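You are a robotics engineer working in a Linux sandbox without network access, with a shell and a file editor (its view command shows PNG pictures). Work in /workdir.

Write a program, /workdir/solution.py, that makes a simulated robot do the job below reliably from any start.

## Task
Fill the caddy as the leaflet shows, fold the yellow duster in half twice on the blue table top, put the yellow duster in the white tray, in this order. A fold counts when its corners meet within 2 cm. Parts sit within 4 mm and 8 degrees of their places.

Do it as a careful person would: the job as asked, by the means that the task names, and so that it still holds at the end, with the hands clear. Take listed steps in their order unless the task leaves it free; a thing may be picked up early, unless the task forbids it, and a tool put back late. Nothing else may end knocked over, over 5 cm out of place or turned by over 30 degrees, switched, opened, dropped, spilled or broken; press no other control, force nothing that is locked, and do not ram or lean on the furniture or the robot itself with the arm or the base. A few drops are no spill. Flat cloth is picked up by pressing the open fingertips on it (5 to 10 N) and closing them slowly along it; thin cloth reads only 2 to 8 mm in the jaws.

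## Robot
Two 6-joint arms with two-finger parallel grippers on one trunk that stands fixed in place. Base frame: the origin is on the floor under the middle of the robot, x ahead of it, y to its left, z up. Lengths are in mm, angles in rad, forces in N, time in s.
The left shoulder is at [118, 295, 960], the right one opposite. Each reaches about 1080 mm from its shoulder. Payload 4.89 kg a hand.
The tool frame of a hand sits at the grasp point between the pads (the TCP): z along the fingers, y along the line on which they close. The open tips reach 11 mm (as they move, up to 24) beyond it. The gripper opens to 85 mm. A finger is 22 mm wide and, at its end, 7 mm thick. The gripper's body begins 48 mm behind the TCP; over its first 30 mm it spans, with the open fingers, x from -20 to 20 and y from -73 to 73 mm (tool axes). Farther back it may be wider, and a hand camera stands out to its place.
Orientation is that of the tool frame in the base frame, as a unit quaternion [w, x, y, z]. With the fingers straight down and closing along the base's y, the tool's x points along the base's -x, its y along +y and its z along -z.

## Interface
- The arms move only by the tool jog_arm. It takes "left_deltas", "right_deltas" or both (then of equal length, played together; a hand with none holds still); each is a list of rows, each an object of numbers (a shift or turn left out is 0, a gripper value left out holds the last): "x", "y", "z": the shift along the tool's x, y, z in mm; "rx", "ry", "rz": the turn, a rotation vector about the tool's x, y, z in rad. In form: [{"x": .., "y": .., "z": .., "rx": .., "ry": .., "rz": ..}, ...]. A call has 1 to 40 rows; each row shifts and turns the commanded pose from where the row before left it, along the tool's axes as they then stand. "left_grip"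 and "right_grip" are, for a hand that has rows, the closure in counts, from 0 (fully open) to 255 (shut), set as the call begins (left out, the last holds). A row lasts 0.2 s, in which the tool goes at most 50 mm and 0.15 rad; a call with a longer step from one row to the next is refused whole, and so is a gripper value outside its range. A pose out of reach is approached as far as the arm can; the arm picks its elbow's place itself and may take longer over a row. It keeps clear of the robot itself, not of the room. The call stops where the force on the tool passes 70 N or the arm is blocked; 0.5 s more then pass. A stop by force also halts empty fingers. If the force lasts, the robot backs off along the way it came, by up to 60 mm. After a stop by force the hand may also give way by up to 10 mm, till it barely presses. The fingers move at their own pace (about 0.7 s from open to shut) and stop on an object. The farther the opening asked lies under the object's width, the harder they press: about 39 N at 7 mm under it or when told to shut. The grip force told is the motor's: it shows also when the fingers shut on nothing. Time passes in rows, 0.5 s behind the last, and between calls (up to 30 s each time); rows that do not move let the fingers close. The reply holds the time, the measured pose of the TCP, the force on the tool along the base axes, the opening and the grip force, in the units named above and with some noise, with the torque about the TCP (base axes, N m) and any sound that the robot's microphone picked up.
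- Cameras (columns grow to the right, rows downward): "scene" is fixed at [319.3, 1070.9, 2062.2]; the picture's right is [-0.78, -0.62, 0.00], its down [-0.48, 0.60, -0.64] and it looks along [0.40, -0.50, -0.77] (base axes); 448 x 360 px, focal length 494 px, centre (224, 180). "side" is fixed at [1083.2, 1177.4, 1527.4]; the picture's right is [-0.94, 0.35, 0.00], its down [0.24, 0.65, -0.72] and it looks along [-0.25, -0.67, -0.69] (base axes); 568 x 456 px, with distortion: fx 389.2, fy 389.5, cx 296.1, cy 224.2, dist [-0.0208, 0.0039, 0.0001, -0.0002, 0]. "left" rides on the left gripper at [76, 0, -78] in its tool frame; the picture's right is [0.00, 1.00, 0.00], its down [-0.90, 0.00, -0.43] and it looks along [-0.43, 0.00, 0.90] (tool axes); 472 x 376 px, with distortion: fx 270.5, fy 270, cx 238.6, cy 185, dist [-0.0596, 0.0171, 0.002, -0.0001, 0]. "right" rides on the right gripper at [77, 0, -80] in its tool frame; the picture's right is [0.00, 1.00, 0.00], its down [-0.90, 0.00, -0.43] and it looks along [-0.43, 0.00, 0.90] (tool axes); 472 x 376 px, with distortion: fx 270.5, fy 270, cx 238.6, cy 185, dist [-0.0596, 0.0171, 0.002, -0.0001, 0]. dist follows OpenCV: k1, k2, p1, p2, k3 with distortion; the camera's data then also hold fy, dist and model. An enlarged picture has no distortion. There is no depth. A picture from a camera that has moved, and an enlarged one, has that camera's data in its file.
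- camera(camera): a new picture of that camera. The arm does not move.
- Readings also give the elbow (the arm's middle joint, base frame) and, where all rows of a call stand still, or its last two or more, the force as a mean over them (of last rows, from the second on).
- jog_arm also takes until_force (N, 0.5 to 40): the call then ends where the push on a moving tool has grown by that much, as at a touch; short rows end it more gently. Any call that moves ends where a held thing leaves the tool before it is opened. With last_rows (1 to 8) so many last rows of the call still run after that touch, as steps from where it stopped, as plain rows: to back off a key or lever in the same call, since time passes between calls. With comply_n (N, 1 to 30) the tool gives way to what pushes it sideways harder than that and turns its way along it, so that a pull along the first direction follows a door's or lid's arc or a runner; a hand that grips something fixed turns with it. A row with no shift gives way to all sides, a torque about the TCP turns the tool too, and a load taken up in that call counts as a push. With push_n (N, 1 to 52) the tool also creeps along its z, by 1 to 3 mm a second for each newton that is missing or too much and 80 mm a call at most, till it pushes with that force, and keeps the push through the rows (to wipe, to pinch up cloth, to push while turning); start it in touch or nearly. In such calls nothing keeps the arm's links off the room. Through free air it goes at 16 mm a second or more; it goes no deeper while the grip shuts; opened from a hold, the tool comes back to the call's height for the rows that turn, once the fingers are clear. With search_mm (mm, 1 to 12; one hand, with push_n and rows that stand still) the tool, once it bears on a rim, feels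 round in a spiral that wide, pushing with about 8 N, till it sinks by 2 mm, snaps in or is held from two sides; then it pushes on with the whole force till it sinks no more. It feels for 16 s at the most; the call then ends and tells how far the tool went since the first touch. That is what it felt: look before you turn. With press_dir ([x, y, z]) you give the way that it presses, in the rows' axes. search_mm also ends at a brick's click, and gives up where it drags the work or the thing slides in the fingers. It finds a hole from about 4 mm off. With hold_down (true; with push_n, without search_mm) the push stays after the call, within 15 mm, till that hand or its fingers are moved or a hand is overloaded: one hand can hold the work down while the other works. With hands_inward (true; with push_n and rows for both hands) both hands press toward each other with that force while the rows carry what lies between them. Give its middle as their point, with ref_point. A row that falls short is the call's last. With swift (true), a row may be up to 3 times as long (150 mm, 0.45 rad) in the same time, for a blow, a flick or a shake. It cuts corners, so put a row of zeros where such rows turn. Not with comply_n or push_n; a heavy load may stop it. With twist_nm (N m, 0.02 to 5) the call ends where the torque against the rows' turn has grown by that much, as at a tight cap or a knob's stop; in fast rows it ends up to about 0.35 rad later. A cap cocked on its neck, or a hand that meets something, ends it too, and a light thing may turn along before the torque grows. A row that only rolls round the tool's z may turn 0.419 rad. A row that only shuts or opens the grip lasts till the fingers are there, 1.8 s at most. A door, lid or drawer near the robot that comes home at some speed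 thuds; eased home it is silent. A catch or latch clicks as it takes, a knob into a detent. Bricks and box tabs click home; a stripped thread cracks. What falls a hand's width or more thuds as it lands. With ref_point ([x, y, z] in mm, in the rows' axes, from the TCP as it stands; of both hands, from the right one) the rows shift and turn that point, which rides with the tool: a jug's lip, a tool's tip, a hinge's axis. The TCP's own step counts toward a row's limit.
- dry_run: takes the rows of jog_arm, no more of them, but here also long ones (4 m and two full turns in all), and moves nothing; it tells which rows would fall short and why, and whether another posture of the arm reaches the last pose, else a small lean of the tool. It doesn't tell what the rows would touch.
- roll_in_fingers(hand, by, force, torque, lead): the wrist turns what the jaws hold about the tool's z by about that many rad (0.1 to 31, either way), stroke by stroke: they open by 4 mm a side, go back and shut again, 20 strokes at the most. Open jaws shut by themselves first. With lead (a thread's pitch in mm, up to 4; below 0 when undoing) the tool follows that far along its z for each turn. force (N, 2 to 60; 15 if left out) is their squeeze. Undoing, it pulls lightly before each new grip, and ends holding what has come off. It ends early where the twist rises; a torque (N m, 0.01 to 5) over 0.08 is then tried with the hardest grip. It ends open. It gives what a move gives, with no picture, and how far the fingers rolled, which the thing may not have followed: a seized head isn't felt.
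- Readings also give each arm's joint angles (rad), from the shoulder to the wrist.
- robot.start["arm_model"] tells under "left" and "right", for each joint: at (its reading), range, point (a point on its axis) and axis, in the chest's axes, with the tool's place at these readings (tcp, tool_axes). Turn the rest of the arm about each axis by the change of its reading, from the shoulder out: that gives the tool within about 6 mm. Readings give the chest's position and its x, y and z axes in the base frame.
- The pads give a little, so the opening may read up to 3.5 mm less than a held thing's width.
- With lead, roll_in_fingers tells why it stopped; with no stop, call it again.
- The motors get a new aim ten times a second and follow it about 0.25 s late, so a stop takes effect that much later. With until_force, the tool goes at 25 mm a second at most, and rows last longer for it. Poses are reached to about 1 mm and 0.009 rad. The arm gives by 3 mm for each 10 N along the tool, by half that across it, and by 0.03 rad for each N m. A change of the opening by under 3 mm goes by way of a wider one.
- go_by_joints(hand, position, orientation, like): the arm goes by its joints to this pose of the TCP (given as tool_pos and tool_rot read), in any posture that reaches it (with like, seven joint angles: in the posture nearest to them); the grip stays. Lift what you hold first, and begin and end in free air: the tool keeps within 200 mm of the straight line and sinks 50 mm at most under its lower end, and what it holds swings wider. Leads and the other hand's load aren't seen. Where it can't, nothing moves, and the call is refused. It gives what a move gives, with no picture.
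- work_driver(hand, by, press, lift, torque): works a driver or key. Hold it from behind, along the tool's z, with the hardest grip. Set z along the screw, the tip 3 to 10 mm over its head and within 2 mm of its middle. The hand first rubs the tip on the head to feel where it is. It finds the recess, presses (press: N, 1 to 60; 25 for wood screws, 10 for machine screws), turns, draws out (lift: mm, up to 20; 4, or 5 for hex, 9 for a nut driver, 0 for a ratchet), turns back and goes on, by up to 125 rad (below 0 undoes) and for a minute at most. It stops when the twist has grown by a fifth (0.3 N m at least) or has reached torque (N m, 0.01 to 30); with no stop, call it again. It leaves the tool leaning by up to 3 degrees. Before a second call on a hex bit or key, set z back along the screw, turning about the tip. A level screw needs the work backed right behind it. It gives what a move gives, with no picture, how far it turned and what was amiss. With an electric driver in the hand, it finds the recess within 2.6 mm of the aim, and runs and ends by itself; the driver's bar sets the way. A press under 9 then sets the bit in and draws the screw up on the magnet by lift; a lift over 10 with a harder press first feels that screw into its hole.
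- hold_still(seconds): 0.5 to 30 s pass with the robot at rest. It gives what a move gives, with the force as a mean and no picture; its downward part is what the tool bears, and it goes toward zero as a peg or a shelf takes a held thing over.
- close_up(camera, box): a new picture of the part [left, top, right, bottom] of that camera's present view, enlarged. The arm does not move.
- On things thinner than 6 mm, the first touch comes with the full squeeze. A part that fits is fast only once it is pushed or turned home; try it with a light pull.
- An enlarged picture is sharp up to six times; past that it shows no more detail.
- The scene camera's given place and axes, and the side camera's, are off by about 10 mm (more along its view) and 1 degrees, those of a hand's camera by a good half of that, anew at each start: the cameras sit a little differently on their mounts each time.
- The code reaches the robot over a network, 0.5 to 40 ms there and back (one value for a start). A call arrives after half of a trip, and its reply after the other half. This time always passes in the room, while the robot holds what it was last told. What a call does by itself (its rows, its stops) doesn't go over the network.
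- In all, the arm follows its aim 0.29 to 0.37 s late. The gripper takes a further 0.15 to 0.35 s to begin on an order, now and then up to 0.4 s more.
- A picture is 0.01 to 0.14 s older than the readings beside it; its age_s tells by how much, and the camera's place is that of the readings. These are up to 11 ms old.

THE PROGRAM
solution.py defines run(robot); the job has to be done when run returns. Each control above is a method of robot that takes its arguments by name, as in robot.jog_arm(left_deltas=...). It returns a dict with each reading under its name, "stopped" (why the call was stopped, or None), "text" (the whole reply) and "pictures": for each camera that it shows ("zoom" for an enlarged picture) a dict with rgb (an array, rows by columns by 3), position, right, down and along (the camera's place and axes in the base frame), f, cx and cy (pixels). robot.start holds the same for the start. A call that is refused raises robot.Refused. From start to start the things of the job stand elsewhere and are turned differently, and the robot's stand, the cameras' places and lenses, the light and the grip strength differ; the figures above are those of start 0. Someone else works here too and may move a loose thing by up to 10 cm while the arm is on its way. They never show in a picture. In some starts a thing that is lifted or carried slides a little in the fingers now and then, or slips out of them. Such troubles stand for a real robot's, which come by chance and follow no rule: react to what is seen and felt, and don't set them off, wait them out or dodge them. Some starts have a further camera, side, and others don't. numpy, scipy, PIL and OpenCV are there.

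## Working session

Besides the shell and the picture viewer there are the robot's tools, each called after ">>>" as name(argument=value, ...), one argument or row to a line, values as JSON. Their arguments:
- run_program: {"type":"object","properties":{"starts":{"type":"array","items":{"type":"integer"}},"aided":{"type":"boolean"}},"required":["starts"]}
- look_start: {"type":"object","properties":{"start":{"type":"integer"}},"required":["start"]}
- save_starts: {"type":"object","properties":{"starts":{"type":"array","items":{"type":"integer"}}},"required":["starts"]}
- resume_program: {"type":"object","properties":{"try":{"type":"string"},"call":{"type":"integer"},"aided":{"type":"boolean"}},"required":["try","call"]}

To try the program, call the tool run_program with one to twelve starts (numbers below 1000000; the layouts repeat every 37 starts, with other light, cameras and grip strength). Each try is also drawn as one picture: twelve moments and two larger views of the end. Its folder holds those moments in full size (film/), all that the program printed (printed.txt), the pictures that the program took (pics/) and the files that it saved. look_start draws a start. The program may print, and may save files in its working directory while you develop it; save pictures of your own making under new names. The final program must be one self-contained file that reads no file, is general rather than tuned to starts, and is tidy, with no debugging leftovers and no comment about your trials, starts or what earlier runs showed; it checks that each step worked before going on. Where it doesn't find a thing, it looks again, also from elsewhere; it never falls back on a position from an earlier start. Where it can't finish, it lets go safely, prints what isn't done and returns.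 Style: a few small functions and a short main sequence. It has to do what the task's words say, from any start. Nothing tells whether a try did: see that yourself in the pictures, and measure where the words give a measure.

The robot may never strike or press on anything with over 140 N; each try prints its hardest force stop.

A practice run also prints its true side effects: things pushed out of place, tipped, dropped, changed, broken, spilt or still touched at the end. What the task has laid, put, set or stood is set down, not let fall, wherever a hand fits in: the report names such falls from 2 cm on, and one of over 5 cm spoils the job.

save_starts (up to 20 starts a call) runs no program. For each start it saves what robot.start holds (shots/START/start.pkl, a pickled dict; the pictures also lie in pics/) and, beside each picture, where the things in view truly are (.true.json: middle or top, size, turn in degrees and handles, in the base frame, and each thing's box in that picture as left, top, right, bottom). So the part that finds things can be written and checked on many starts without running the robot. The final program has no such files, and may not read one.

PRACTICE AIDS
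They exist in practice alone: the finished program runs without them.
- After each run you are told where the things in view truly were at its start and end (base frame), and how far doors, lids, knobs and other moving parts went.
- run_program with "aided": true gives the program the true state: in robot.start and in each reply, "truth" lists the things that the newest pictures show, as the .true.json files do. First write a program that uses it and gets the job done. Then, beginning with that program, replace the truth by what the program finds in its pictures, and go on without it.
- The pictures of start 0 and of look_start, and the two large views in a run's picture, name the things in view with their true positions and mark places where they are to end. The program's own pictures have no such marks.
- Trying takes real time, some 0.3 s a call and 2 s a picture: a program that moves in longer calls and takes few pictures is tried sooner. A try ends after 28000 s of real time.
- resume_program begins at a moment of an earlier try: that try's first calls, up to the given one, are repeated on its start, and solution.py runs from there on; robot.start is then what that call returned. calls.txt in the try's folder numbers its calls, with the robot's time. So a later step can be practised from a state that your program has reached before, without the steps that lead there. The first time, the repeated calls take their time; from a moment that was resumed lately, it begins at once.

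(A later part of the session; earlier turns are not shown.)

View /workdir/view/a.png

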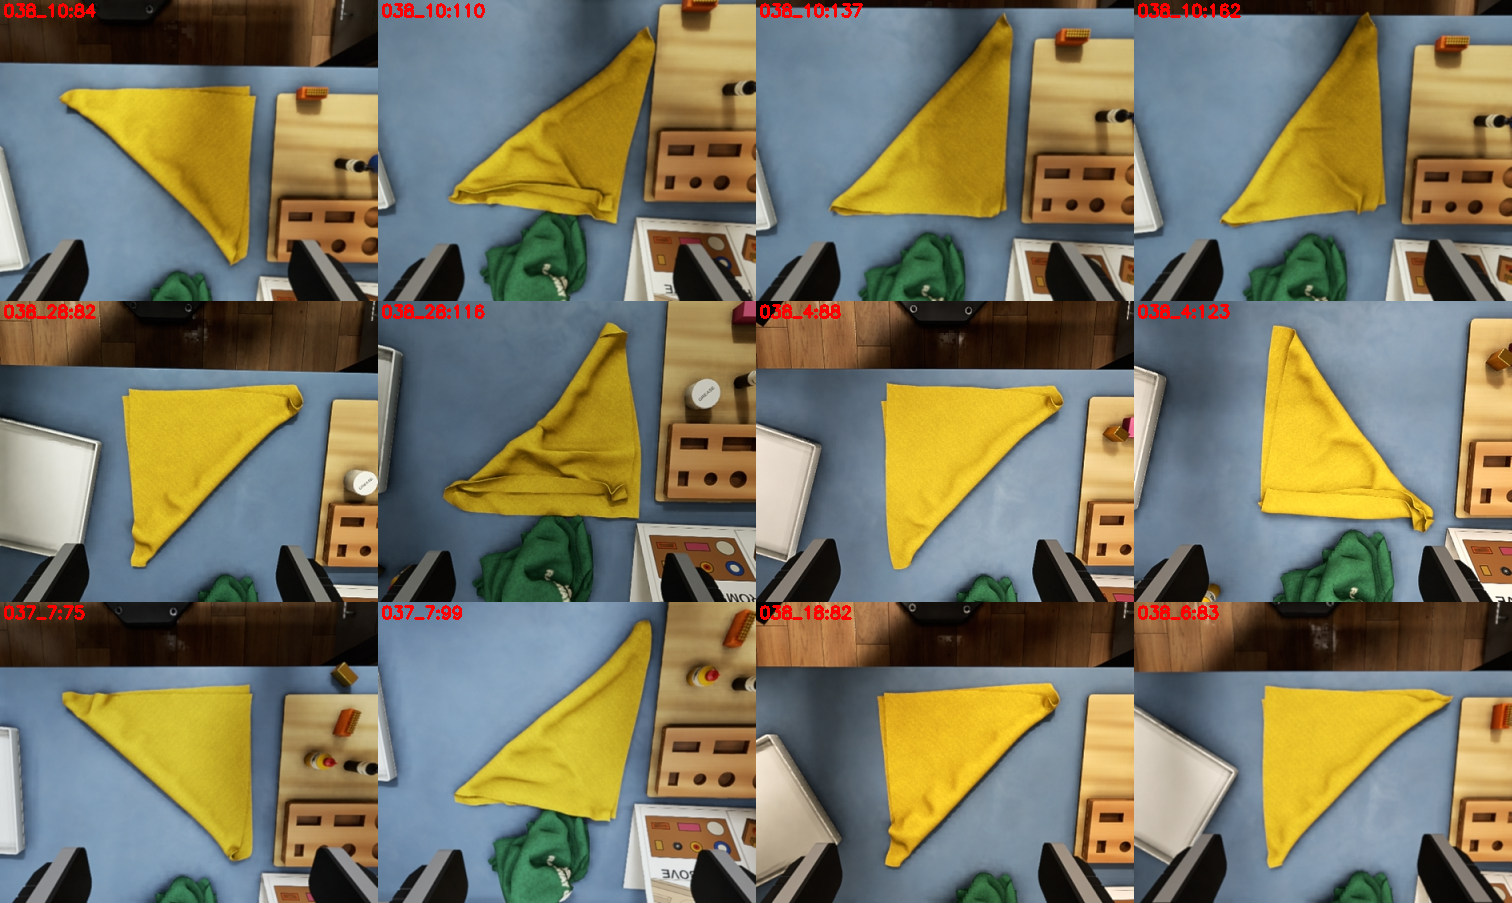

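```bash
cd /workdir; ls; wc -l src/*.py
```

```text
__pycache__
dev.py
exp.py
keep
lab.py
lab0.py
lab2.py
mk.sh
old
pics
runs
shots
solution.py
src
start0
tools
view
   99 src/10_geom.py
  177 src/20_arm.py
  113 src/30_view.py
  158 src/40_shapes.py
  156 src/50_room.py
  100 src/60_parts.py
  141 src/70_plan.py
  142 src/75_look.py
  159 src/80_caddy.py
  173 src/85_hands.py
   58 src/87_lanes.py
   77 src/88_outline.py
  212 src/90_duster.py
   10 src/99_main.py
   84 src/base.py
   99 src/kin0.py
 1958 total
```

```bash
cd /workdir; cat src/85_hands.py src/87_lanes.py
```

```text
# ---------------------------------------------------------------- hands on cloth
# A step of a hand is x, y, z of its fingertips, the bearing along which it closes, and how far its palm tips that way.
# A way is a list of steps for one or two hands, of which the first is on the cloth.

LEANS = np.radians(np.arange(-60, 61, 7.5))
BALL_RADII = np.r_[50, 55, 50, 50, np.full(14, 55), 105, 85]


def wrapped(angle):
    return (angle + np.pi) % (2 * np.pi) - np.pi


def steps_at(points, bearings, tilts=0):
    return np.c_[points, bearings + np.zeros(len(points)), tilts + np.zeros(len(points))]


def grips(room, points, directions):
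    """Steps with the fingertips on whatever lies under the points, closing along these directions."""
    return steps_at(np.c_[points[:, :2], room.ground(points)], bearing(directions))


def pair(middle, angle, span):
    """The places of two hands that stand this far apart along a line."""
    return middle + np.outer((span / 2, -span / 2), heading(np.float64(angle)))


def hand_options(arm, sky, step, flip, pinching):
    """The best poses of the hand for a step, and their costs. To pinch, it may only lean along the fingertips."""
    lean, tilt = (grid(LEANS[3:-3], [step[4]]) if pinching else grid(LEANS, [step[4], *LEANS])).T[..., None]
    out, ridge = heading(step[3]), heading(step[3] + np.pi / 2)
    fingers = np.sin(lean) * ridge - np.cos(lean) * (np.sin(tilt) * out + np.cos(tilt) * Z)
    rise = 11 * np.abs(np.sin(lean)) + np.maximum(sky.base + 3 + 16 * np.abs(np.sin(tilt)) - step[2], 0) * (not pinching)
    poses = frame(step[:3] + rise * Z, flip * ridge, fingers) @ pose(-finger_tip(0) * Z)
    costs = (lean ** 2 + (tilt - step[4]) ** 2)[:, 0]
    best = np.flatnonzero(arm.reaches(poses) & (fingers[:, 2] < -0.4))
    best = best[np.argsort(costs[best])][:80]
    best = best[sky.hand_gap(arm, poses[best], 40 if pinching else 15, 3) > -12]
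    return poses[best], costs[best]


def arm_balls(arm, poses):
    """Centres of balls that fill the hand, the wrist, the forearm and the upper arm."""
    links = arm.links(poses)
    aside = -135 * arm.side * arm.wrist(at(poses), axis(poses, 2))[0]
    upper = np.stack([links[:, -1] + aside, (links[:, -1] + arm.shoulder) / 2 + aside], axis=1)
    return np.concatenate([carry(poses, [(0, 0, -45), (0, 0, -105), (55, 0, -100), (0, 0, -170)]), links, upper], axis=1)


def stance(arms, sky, steps, flips, pinching):
    """Poses for a step of one or both hands that lean little and keep the arms apart; None if there are none."""
    options = [hand_options(arm, sky, step, flip, pinching) for arm, step, flip in zip(arms, steps, flips)]
    if not all(len(costs) for _, costs in options):
        return None
    if len(arms) == 1:
        return [options[0][0][0]]
    (first, first_costs), (second, second_costs) = options
    distances = norm(arm_balls(arms[0], first)[:, None, :, None] - arm_balls(arms[1], second)[:, None])
    gaps = np.min(distances - BALL_RADII - BALL_RADII[:, None], axis=(2, 3))
    costs = first_costs[:, None] + second_costs + (np.maximum(55 - gaps, 0) / 45) ** 2
    i, j = np.unravel_index(costs.argmin(), costs.shape)
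    return [first[i], second[j]] if gaps[i, j] > 20 else None


def hand_paths(arms, sky, way):
    """Each hand's poses along the way; None if one of its steps cannot be taken."""
    way, poses = np.array(way), {}
    upright = frame(way[..., :3], heading(way[..., 3] + np.pi / 2), -Z)
    rolls = [np.unwrap(arm.roll(upright[:, k])) for k, arm in enumerate(arms)]
    flips = [np.sign(np.cos((roll.max() + roll.min()) / 2)) for roll in rolls]
    for k in np.roll(range(len(way)), 1):
        poses[k] = stance(arms, sky, way[k], flips, k == 0)
        if poses[k] is None:
            return None
    return dict(zip(arms, np.swapaxes([poses[k] for k in range(len(way))], 0, 1)))


def strain(arm, points):
    """Grows with the lean that the hand needs to get to the points; infinite where it plainly cannot."""
    distance = norm((points - arm.shoulder)[..., :2])
    return np.where(distance < 1070, (np.maximum(distance - 880, 0) / 100) ** 2, np.inf)


def effort(arms, way):
    """How far the hands must stretch on this way, and how much the arms cross."""
    points = np.array(way)[..., :3]
    crossing = unit(points[:, 0] - points[:, -1]) @ unit(arms[-1].shoulder - arms[0].shoulder)
    return sum(strain(arm, points[:, k]).max() for k, arm in enumerate(arms)) + 8 * max(crossing.max() - 0.2, 0)


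def easiest(sky, choices):
    """Of choices of a cost, arms and a way: the hands' paths for the best way that they can go, and that way."""
    costs = np.array([cost + effort(arms, way) for cost, arms, way in choices])
    for k in np.argsort(costs)[:min(60, np.isfinite(costs).sum())]:
        _, arms, way = choices[k]
        paths = hand_paths(arms, sky, way)
        if paths and can_move({arm: [shifted(path[0], HOVER * Z), *path] for arm, path in paths.items()}):
            return paths, np.array(way)
    raise Trouble("the hands cannot get to the duster")


def follow(paths, first, last=None, **options):
    return move({arm: path[first:last] for arm, path in paths.items()}, **options)


def touch_down(paths, sky, opening, evenly=False):
    """Put the fingertips on the cloth where their paths begin; if asked, tip each hand till both of them bear alike."""
    for arm, path in paths.items():
        travel(arm, sky, shifted(path[0], HOVER * Z), opening=opening, speed=240, low=True)
    for _ in range(2):
        move({arm: [shifted(path[0], 28 * Z)] for arm, path in paths.items()})
    unloaded = {arm: arm.torque for arm in paths}
    for arm, path in paths.items():
        arm.go(shifted(path[0], -12 * Z), speed=25, until_force=4)
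    rows = {arm: [np.zeros(6)] * 4 for arm in paths}
    for _ in range(3 * evenly):
        jog(rows, push_n=8)
        ridges = {arm: np.cross(axis(arm.pose, 1), Z) for arm in paths}
        torques = {arm: (arm.torque - unloaded[arm]) @ ridge for arm, ridge in ridges.items()}
        log('  lev', *['%.2f' % t for a, t in torques.items()])
        if max(map(abs, torques.values())) < 0.08:
            break
        for arm in paths:
            rows[arm] = [np.r_[0, 0, 0, 0.04 * torques[arm] * ridges[arm] @ arm.pose[:3, :3]], *rows[arm][1:]]


def pinch(paths, sky, opening, thickness, evenly=False):
    """Press the open fingertips on the cloth, push it to under the next step, close them along it, and check on a
    short lift how much they hold."""
    touch_down(paths, sky, opening, evenly)
    slack = {arm: (at(path[1]) - at(path[0])) * (1, 1, 0) for arm, path in paths.items()}
    if max(map(norm, slack.values())) > 8:
        jog({arm: [np.zeros(6)] * 3 + [np.r_[by @ arm.pose[:3, :3] / 3, 0, 0, 0]] * 3 for arm, by in slack.items()}, push_n=5)
    jog({arm: [np.zeros(6)] * 6 for arm in paths}, opening=0, push_n=7)
    weak = [arm for arm in paths if arm.opening > thickness[0] and not arm.holds]
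    for again in (7, 0) if weak else ():
        log('  weak', *['%.1f/%d' % (a.opening, a.readings[a.name + '_gripper_force']) for a in weak])
        jog({arm: [np.zeros(6)] for arm in weak}, opening=again)
    move({arm: [shifted(arm.pose, 12 * Z)] for arm in paths}, speed=60, opening=0)
    held = [arm.opening for arm in paths]
    if not all(thickness[0] < width < thickness[1] for width in held):
        move({arm: [shifted(arm.pose, -6 * Z)] for arm in paths}, speed=60)
        let_loose(paths, opening)
        raise Trouble(f"the fingers took {held} mm of the duster")


def draw_out(paths, k):
    """Part the two hands as their step k says, but only till the cloth is taut; they then keep that span."""
    if follow(paths, k, k + 1, speed=20, until_force=2.5):
        first, second = paths
        short = norm(at(paths[first][k]) - at(paths[second][k])) - norm(at(first.pose) - at(second.pose))
        inward = (short / 2 + 12) * unit(at(paths[second]) - at(paths[first]))
        paths[first], paths[second] = shifted(paths[first], inward), shifted(paths[second], -inward)
    follow(paths, k, k + 1)
    if not all(map(holds_cloth, paths)):
        raise Trouble("the duster slipped out of the fingers")


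def holds_cloth(arm):
    return 0.6 < arm.opening < 15 and arm.readings[arm.name + "_gripper_force"] > 2


def let_loose(arms, opening, backward=False):
    """Open the hands and take them off the cloth: straight up or, from under a layer, first backward."""
    jog({arm: [np.zeros(6)] for arm in arms}, opening=opening)
    away = {arm: shifted(arm.pose, -45 * (axis(arm.pose, 2) if backward else -Z)) for arm in arms}
    move({arm: [arm.within_reach(T)] for arm, T in away.items()}, speed=60)
    lift_clear(arms)


def lift_clear(arms):
    move({arm: [arm.within_reach(shifted(arm.pose, 60 * Z + 15 * level(arm.shoulder - at(arm.pose))))] for arm in arms}, speed=150)


# ---------------------------------------------------------------- where to lay cloth
# A lane is a pose on the table along whose x axis the hands draw the cloth that trails behind them.
# A profile lists for each step the x and z in the lane, and how far the palms tip forward.

DUSTER = 328
FROM_A_CORNER = [(-220, 460, 0), (-90, 395, 0), (45, 295, 0), (165, 155, 0), (222, 10, 0)]
FROM_THE_DIAGONAL = [(-290, 255, 0), (-290, 235, 0), (-220, 190, 0), (-108, 100, 0), (0, 10, 0)]


def over_the_edge(length, end):
    """The profile that lets cloth of this length hang free in front of the table and draws it over the edge."""
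    return [(-55, length + 40, 0), (-55, 50, 0), (10, 38, 0.3), (end / 2, 25, 0.5), (end, 12, 0.6)]


def as_a_sheet(end):
    """The profile that draws the open duster over the table's edge, and then strokes its held edge forward."""
    return [(-55, DUSTER + 5, 0), (-55, 50, 0), (10, 40, 0), (end - 50, 33, 0), (end, 8, 0), (end + 20, 5, 0), (end + 40, 36, 0)]


def find_bay(room):
    """The lane from the table's front edge, near the board, in which the open duster finds room."""
    points = room.chart.points
    bad = 2 * room.on(points, "board") + 3 * room.on(points, "tray") + 4 * ~room.on(points, "table")
    bad = ndimage.gaussian_filter(bad + 10.0 * (room.on(points, "caddy") | room.clutter), 3)
    patch = grid(np.linspace(30, DUSTER + 20, 12), np.linspace(-1, 1, 61) * (DUSTER / 2 + 10), [0])
    poses = room.table @ pose(grid([-TABLE_HALF[0]], np.arange(-400, 400, 4), [0]))
    costs = room.chart.read(bad, carry(poses, patch)).mean(axis=1) + norm(at(poses) - at(room.board)) / 2000
    return poses[costs.argmin()]


def diagonal(room, side):
    """The lane through the middle of the bay that heads for its far corner on this side."""
    return room.bay @ pose((DUSTER / 2 + 22) * X, side * np.pi / 4 * Z)


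def stops_of(lane, profile):
    return carry(lane, np.insert(np.array(profile)[:, :2], 1, 0, axis=1))


def trailing(start, lane):
    """The two ways on which one hand lifts the cloth by a corner, turns that corner ahead and lays it out behind."""
    stops, turn = stops_of(lane, FROM_A_CORNER), wrapped(bearing(axis(lane, 1)) - start[0, 3])
    lift = [start, np.c_[start[:, :2], stops[0, 2] - 100, start[:, 3:]]]
    return [lift + [steps_at(stop[None], start[:, 3] + by) for stop in stops] for by in (turn, turn - 2 * np.pi * np.sign(turn))]


def laying(start, span, lane, side, profile):
    """The way on which two hands lift the cloth, part to this span, turn square to the lane and follow the profile."""
    middle, line = start[:, :3].mean(axis=0), bearing(start[0, :3] - start[1, :3])
    stops, turn = stops_of(lane, profile), wrapped(bearing(side * axis(lane, 1)) - line)
    top, closing = np.r_[middle[:2], stops[0, 2]], start[:, 3]
    way = [start + (0, 0, rise, 0, 0) for rise in (0, 60, top[2] - middle[2])]
    way += [steps_at(pair(top + t * (stops[0] - top), line + t * turn, span), closing + t * turn) for t in (0, 0.5)]
    forward = heading(closing + turn) @ axis(lane, 0)
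    return np.array(way + [steps_at(pair(stop, line + turn, span), closing + turn, tilt * forward)
                           for stop, (_, _, tilt) in zip(stops, profile)])
```

```bash
cd /workdir; cat src/90_duster.py
```

```text
# ---------------------------------------------------------------- spreading, folding and putting away the duster

INSET, CORNER_OPENING = 23, 42
ANY_LAYERS, SEVERAL_LAYERS = (0.9, 15), (3, 15)
SHEET_ENDS = (325, 245, 230, 215, 200, 185, 170, 155, 140)


def corner_grips(room, duster, tips, aside=0):
    """Steps that pinch a ridge across each of these tips."""
    outward = duster.outward[tips]
    return grips(room, duster.tips[tips] - 11 * outward + np.cross(Z, outward) * np.reshape(aside, (-1, 1)), outward)


def put_down(arms, room, sky):
    """After a mishap, lay what is still held on the table, with one hand."""
    holding = list(filter(holds_cloth, arms))[:1]
    let_loose([arm for arm in arms if arm not in holding], 40)
    for arm in holding:
        start = steps_at(carry(arm.pose, [finger_tip(0) * Z]) + 30 * Z, bearing(axis(arm.pose, 1)))
        lift_clear([arm])
        park(arms[arm is arms[0]])
        lanes = diagonal(room, arm.side), room.bay @ pose((90, -60 * arm.side, 0), arm.side * np.pi / 2 * Z)
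        paths, _ = easiest(sky, [(9 * k, [arm], way) for k, lane in enumerate(lanes) for way in trailing(start, lane)])
        follow(paths, 1, speed=150)
        let_loose([arm], 40)


def fetch(arm, room, sky, duster):
    """Take the duster by its crispest tip, and lay it out along the bay's diagonal."""
    choices = [(5 * bluntness + cost, [arm], way) for k, bluntness in enumerate(duster.bluntness)
               for cost, way in enumerate(trailing(corner_grips(room, duster, [k]), diagonal(room, arm.side)))]
    paths, _ = easiest(sky, choices)
    pinch(paths, sky, CORNER_OPENING, ANY_LAYERS)
    follow(paths, 1, 3, speed=170)
    follow(paths, 3, speed=130)
    let_loose([arm], CORNER_OPENING)


def lay_as_triangle(arms, room, sky, duster):
    """Lift the duster by two crisp tips far apart, draw it out between them, and lay it down folded on that line."""
    side, choices = arms[0].side, []
    for ends in map(list, permutations(range(len(duster.tips)), 2)):
        apart = norm(np.subtract(*duster.tips[ends]))
        if apart > 150:
            way = laying(corner_grips(room, duster, ends, [7 * arm.side for arm in arms]), 405, diagonal(room, -side), side, FROM_THE_DIAGONAL)
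            choices.append((20 * duster.bluntness[ends].sum() - apart / 8, arms, way))
    paths, _ = easiest(sky, choices)
    pinch(paths, sky, CORNER_OPENING, ANY_LAYERS)
    follow(paths, 1, 3, speed=170)
    draw_out(paths, 3)
    follow(paths, 4, speed=130)
    let_loose(arms, CORNER_OPENING)


def leg_holds(room, duster):
    """Holds on a triangle. Along the leg to its sharper end one layer stands out: one hand takes the very edge of that
    near the apex, the other takes an end of the fold."""
    legs = sorted(duster.legs(), key=lambda leg: leg[1])
    apex, along = legs[0][2], unit(legs[0][0] - legs[0][2])
    for (end, _, _), (cost, inset, slack, span) in zip(legs, ((0, 29, 21, DUSTER - 68), (10, 13, 0, DUSTER - 25))):
        inward = unit(duster.middle - end)
        start = grips(room, np.array([apex + inset * along, end + 16 * inward]), np.array([along, -inward]))
        yield cost, start, np.outer((slack, 0), along), span


def edge_holds(room, duster):
    """Holds on an open duster: each hand takes up one of its edges near a corner. A hem only opens where it hangs at
    the bottom, so the edge should be one of full length, and best the one that trailed last time."""
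    for k in range(4):
        ends, along = duster.corners[[k - 1, k]], unit(duster.corners[k] - duster.corners[k - 1])
        inward = unit(np.cross(along, np.cross(duster.middle - ends[0], along)))
        start = grips(room, ends + np.outer((INSET, -INSET), along) + 13 * inward, inward)
        short = max(DUSTER - 6 - duster.sides[[k - 1, k - 3]].mean(), 0)
        yield 2 * short - 12 * inward @ axis(room.bay, 0) + HINT * inward @ axis(room.bay, 1), start, np.zeros((2, 3)), DUSTER - 2 * INSET


def slide(arm, room, sky, first, last):
    """Press on the duster in the bay, and slide it in from one x to another."""
    way = [grips(room, carry(room.bay, [(x, 0, 0)]), axis(room.bay, 1)) for x in (first, last)]
    paths, _ = easiest(sky, [(0, [arm], way)])
    touch_down(paths, sky, FULLY_OPEN)
    arm.go(shifted(paths[arm][1], at(arm.pose) - at(paths[arm][0])), speed=60, push_n=5)
    let_loose([arm], FULLY_OPEN)


def lay_as_sheet(arms, room, sky, holds):
    """Lift the duster by two neighbouring corners, and draw it over the table's edge into the bay."""
    choices = []
    for cost, start, slack, span in holds:
        for order, end in product(([0, 1], [1, 0]), SHEET_ENDS):
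            way = laying(start[order], span, room.bay, arms[0].side, as_a_sheet(end))
            way[1:3, :, :3] += slack[order]
            choices.append((cost - min(end, 260) / 10, arms, way))
    paths, way = easiest(sky, choices)
    pinch(paths, sky, CORNER_OPENING, ANY_LAYERS)
    follow(paths, 1, 3, speed=170)
    draw_out(paths, 3)
    follow(paths, 4, -2, speed=130)
    jog({arm: [np.zeros(6)] for arm in arms}, opening=18)
    follow(paths, -2, speed=70)
    lift_clear(arms)
    end = local(room.bay, way[-3, 0, :3])[0]
    if end < SHEET_ENDS[0] - 1:
        park(arms[1])
        slide(arms[0], room, sky, end - 70, SHEET_ENDS[0] - 70)


def pat_corners(arm, room, sky, duster):
    """Press down the corners that the fingers have left curled."""
    for corner in duster.corners[np.argsort(bearing(duster.corners - duster.middle))]:
        out = level(corner - duster.middle)
        ways = [[grips(room, (corner - inset * out)[None], heading(bearing(out) + turn)) + (0, 0, z, 0, 0)
                 for inset, z in ((20, 0), (48, 30), (22, 8))] for turn in np.arange(4) * np.pi / 4]
        with suppress(Trouble):
            path = easiest(sky, [(k, [arm], way) for k, way in enumerate(ways)])[0][arm]
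            travel(arm, sky, path[1], opening=12, speed=240, low=True)
            arm.go(path[2], speed=80)
            arm.go(shifted(path[0], -12 * Z), speed=25, until_force=9)
            arm.go(shifted(arm.pose, 40 * Z))


def spread_out(arms, room, sky, duster):
    """Get the duster one step nearer to lying flat."""
    if duster.legs():
        lay_as_sheet(arms, room, sky, leg_holds(room, duster))
    elif duster.share > 0.55:
        lay_as_sheet(arms, room, sky, edge_holds(room, duster))
    else:
        lay_as_triangle(arms, room, sky, duster)


def fold(arms, room, sky, duster):
    """Lift the duster by the line on which it is to be folded, and draw it, hanging in half, onto the table."""
    choices = []
    for corners, cuts in ((np.roll(duster.corners, k, axis=0), np.roll(duster.cuts, k)) for k in range(4)):
        a, b = corners[:2].mean(axis=0), corners[2:].mean(axis=0)
        across = (norm(corners[0] - corners[1]) + norm(corners[2] - corners[3])) / 2
        on_top = arms[0].side * np.cross(a - b, corners - b)[:, 2] > 0
        start = grips(room, np.array([a, b]) + np.outer((INSET, -INSET), unit(b - a)), np.cross(Z, b - a))
        for end in (180, 160, 150, 142) if across > 0.8 * DUSTER else ():
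            way = laying(start, norm(b - a) * 1.025 - 2 * INSET, room.bay, arms[0].side, over_the_edge(DUSTER / 2 - 15, end))
            choices.append((abs(across - DUSTER) / 5 + cuts[on_top].max() / 5 - end / 40, arms, way))
    paths, _ = easiest(sky, choices)
    pinch(paths, sky, OPEN[duster.share < 0.7], ANY_LAYERS if duster.share > 0.7 else SEVERAL_LAYERS, evenly=True)
    where('pinched', paths)
    follow(paths, 1, 6, speed=130)
    where('hanging', paths)
    follow(paths, 6, 7, speed=130)
    follow(paths, 7, speed=100)
    where('laid', paths)
    let_loose(arms, 22, backward=True)


def find_tray(arm, room, sky):
    view = look(arm, room.table, at(room.tray), (-60, 0, 450), sky=sky)
    room.tray = locate([view], "white", TRAY_HALF, Chart(room.tray, (260, 260), 4))


def put_in_tray(arms, room, duster, closed_side):
    """Take the folded duster by the middle of its closed side and draw it over the tray's rim; returns that side's way."""
    sky = Skyline(room, PARTS)
    middles = (duster.corners + np.roll(duster.corners, 1, axis=0)) / 2
    k = np.argmax(middles @ closed_side)
    out = level(middles[k] - middles[k - 2])
    start, choices = grips(room, middles[k:k + 1] - 19 * out, out) + (0, 0, 0, 0, 0.14), []
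    for lane in room.tray @ pose((4 - TRAY_HEIGHT) * Z, np.outer(np.arange(4) * np.pi / 2, Z)):
        turn = wrapped(bearing(axis(lane, 0)) - bearing(out))
        down = [steps_at(carry(lane, [(x, 0, z)]), bearing(out) + turn, tilt)
                for x, z, tilt in ((-180, 187, 0), (-175, 140, 0), (-95, 107, 0.07), (-16, 68, 0.14), (52, 12, 0.2))]
        way = [start, start + (0, 0, 60, 0, 0), start + (0, 0, 170, 0, 0), *down]
        choices += [(0.3 * abs(turn) + cost, [arm], way) for cost, arm in enumerate(arms)]
    paths, way = easiest(sky, choices)
    if arms[0] not in paths:
        park(arms[0])
    pinch(paths, sky, 48, SEVERAL_LAYERS)
    follow(paths, 1, 4, speed=130)
    follow(paths, 4, speed=100)
    let_loose(paths, 22, backward=True)
    return heading(way[-1, 0, 3])


def in_the_tray(room, duster):
    return outside(local(room.tray, duster.outline), TRAY_HALF).max() < -3


def fold_and_put_away(arms, room):
    """Look at the duster, take the step that its shape calls for, and so on till it lies folded in the tray."""
    room.duster[:], room.bay = False, find_bay(room)
    near, made, closed_side = carry(room.bay, [DUSTER / 2 * X])[0], 0, None
    for _ in range(18):
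        sky = Skyline(room, PARTS)
        try:
            duster = see_duster(arms, room, sky, near, 2 + 3 * made)
            folds = max((times for times in range(made + 1) if duster.lies_folded(times)), default=None)
            near, made = carry(room.bay, [DUSTER / 2 * X])[0], folds or 0
            if folds is None:
                spread_out(arms, room, sky, duster)
            elif folds < 2:
                fold(arms, room, sky, duster)
                made, closed_side = folds + 1, axis(room.bay, 0)
            else:
                find_tray(arms[0], room, sky)
                if in_the_tray(room, duster):
                    return
                closed_side, near = put_in_tray(arms, room, duster, closed_side), at(room.tray)
        except Trouble as trouble:
            print(trouble)
            with suppress(Trouble):
                put_down(arms, room, sky)
    print("the duster does not lie folded twice in the tray")
```

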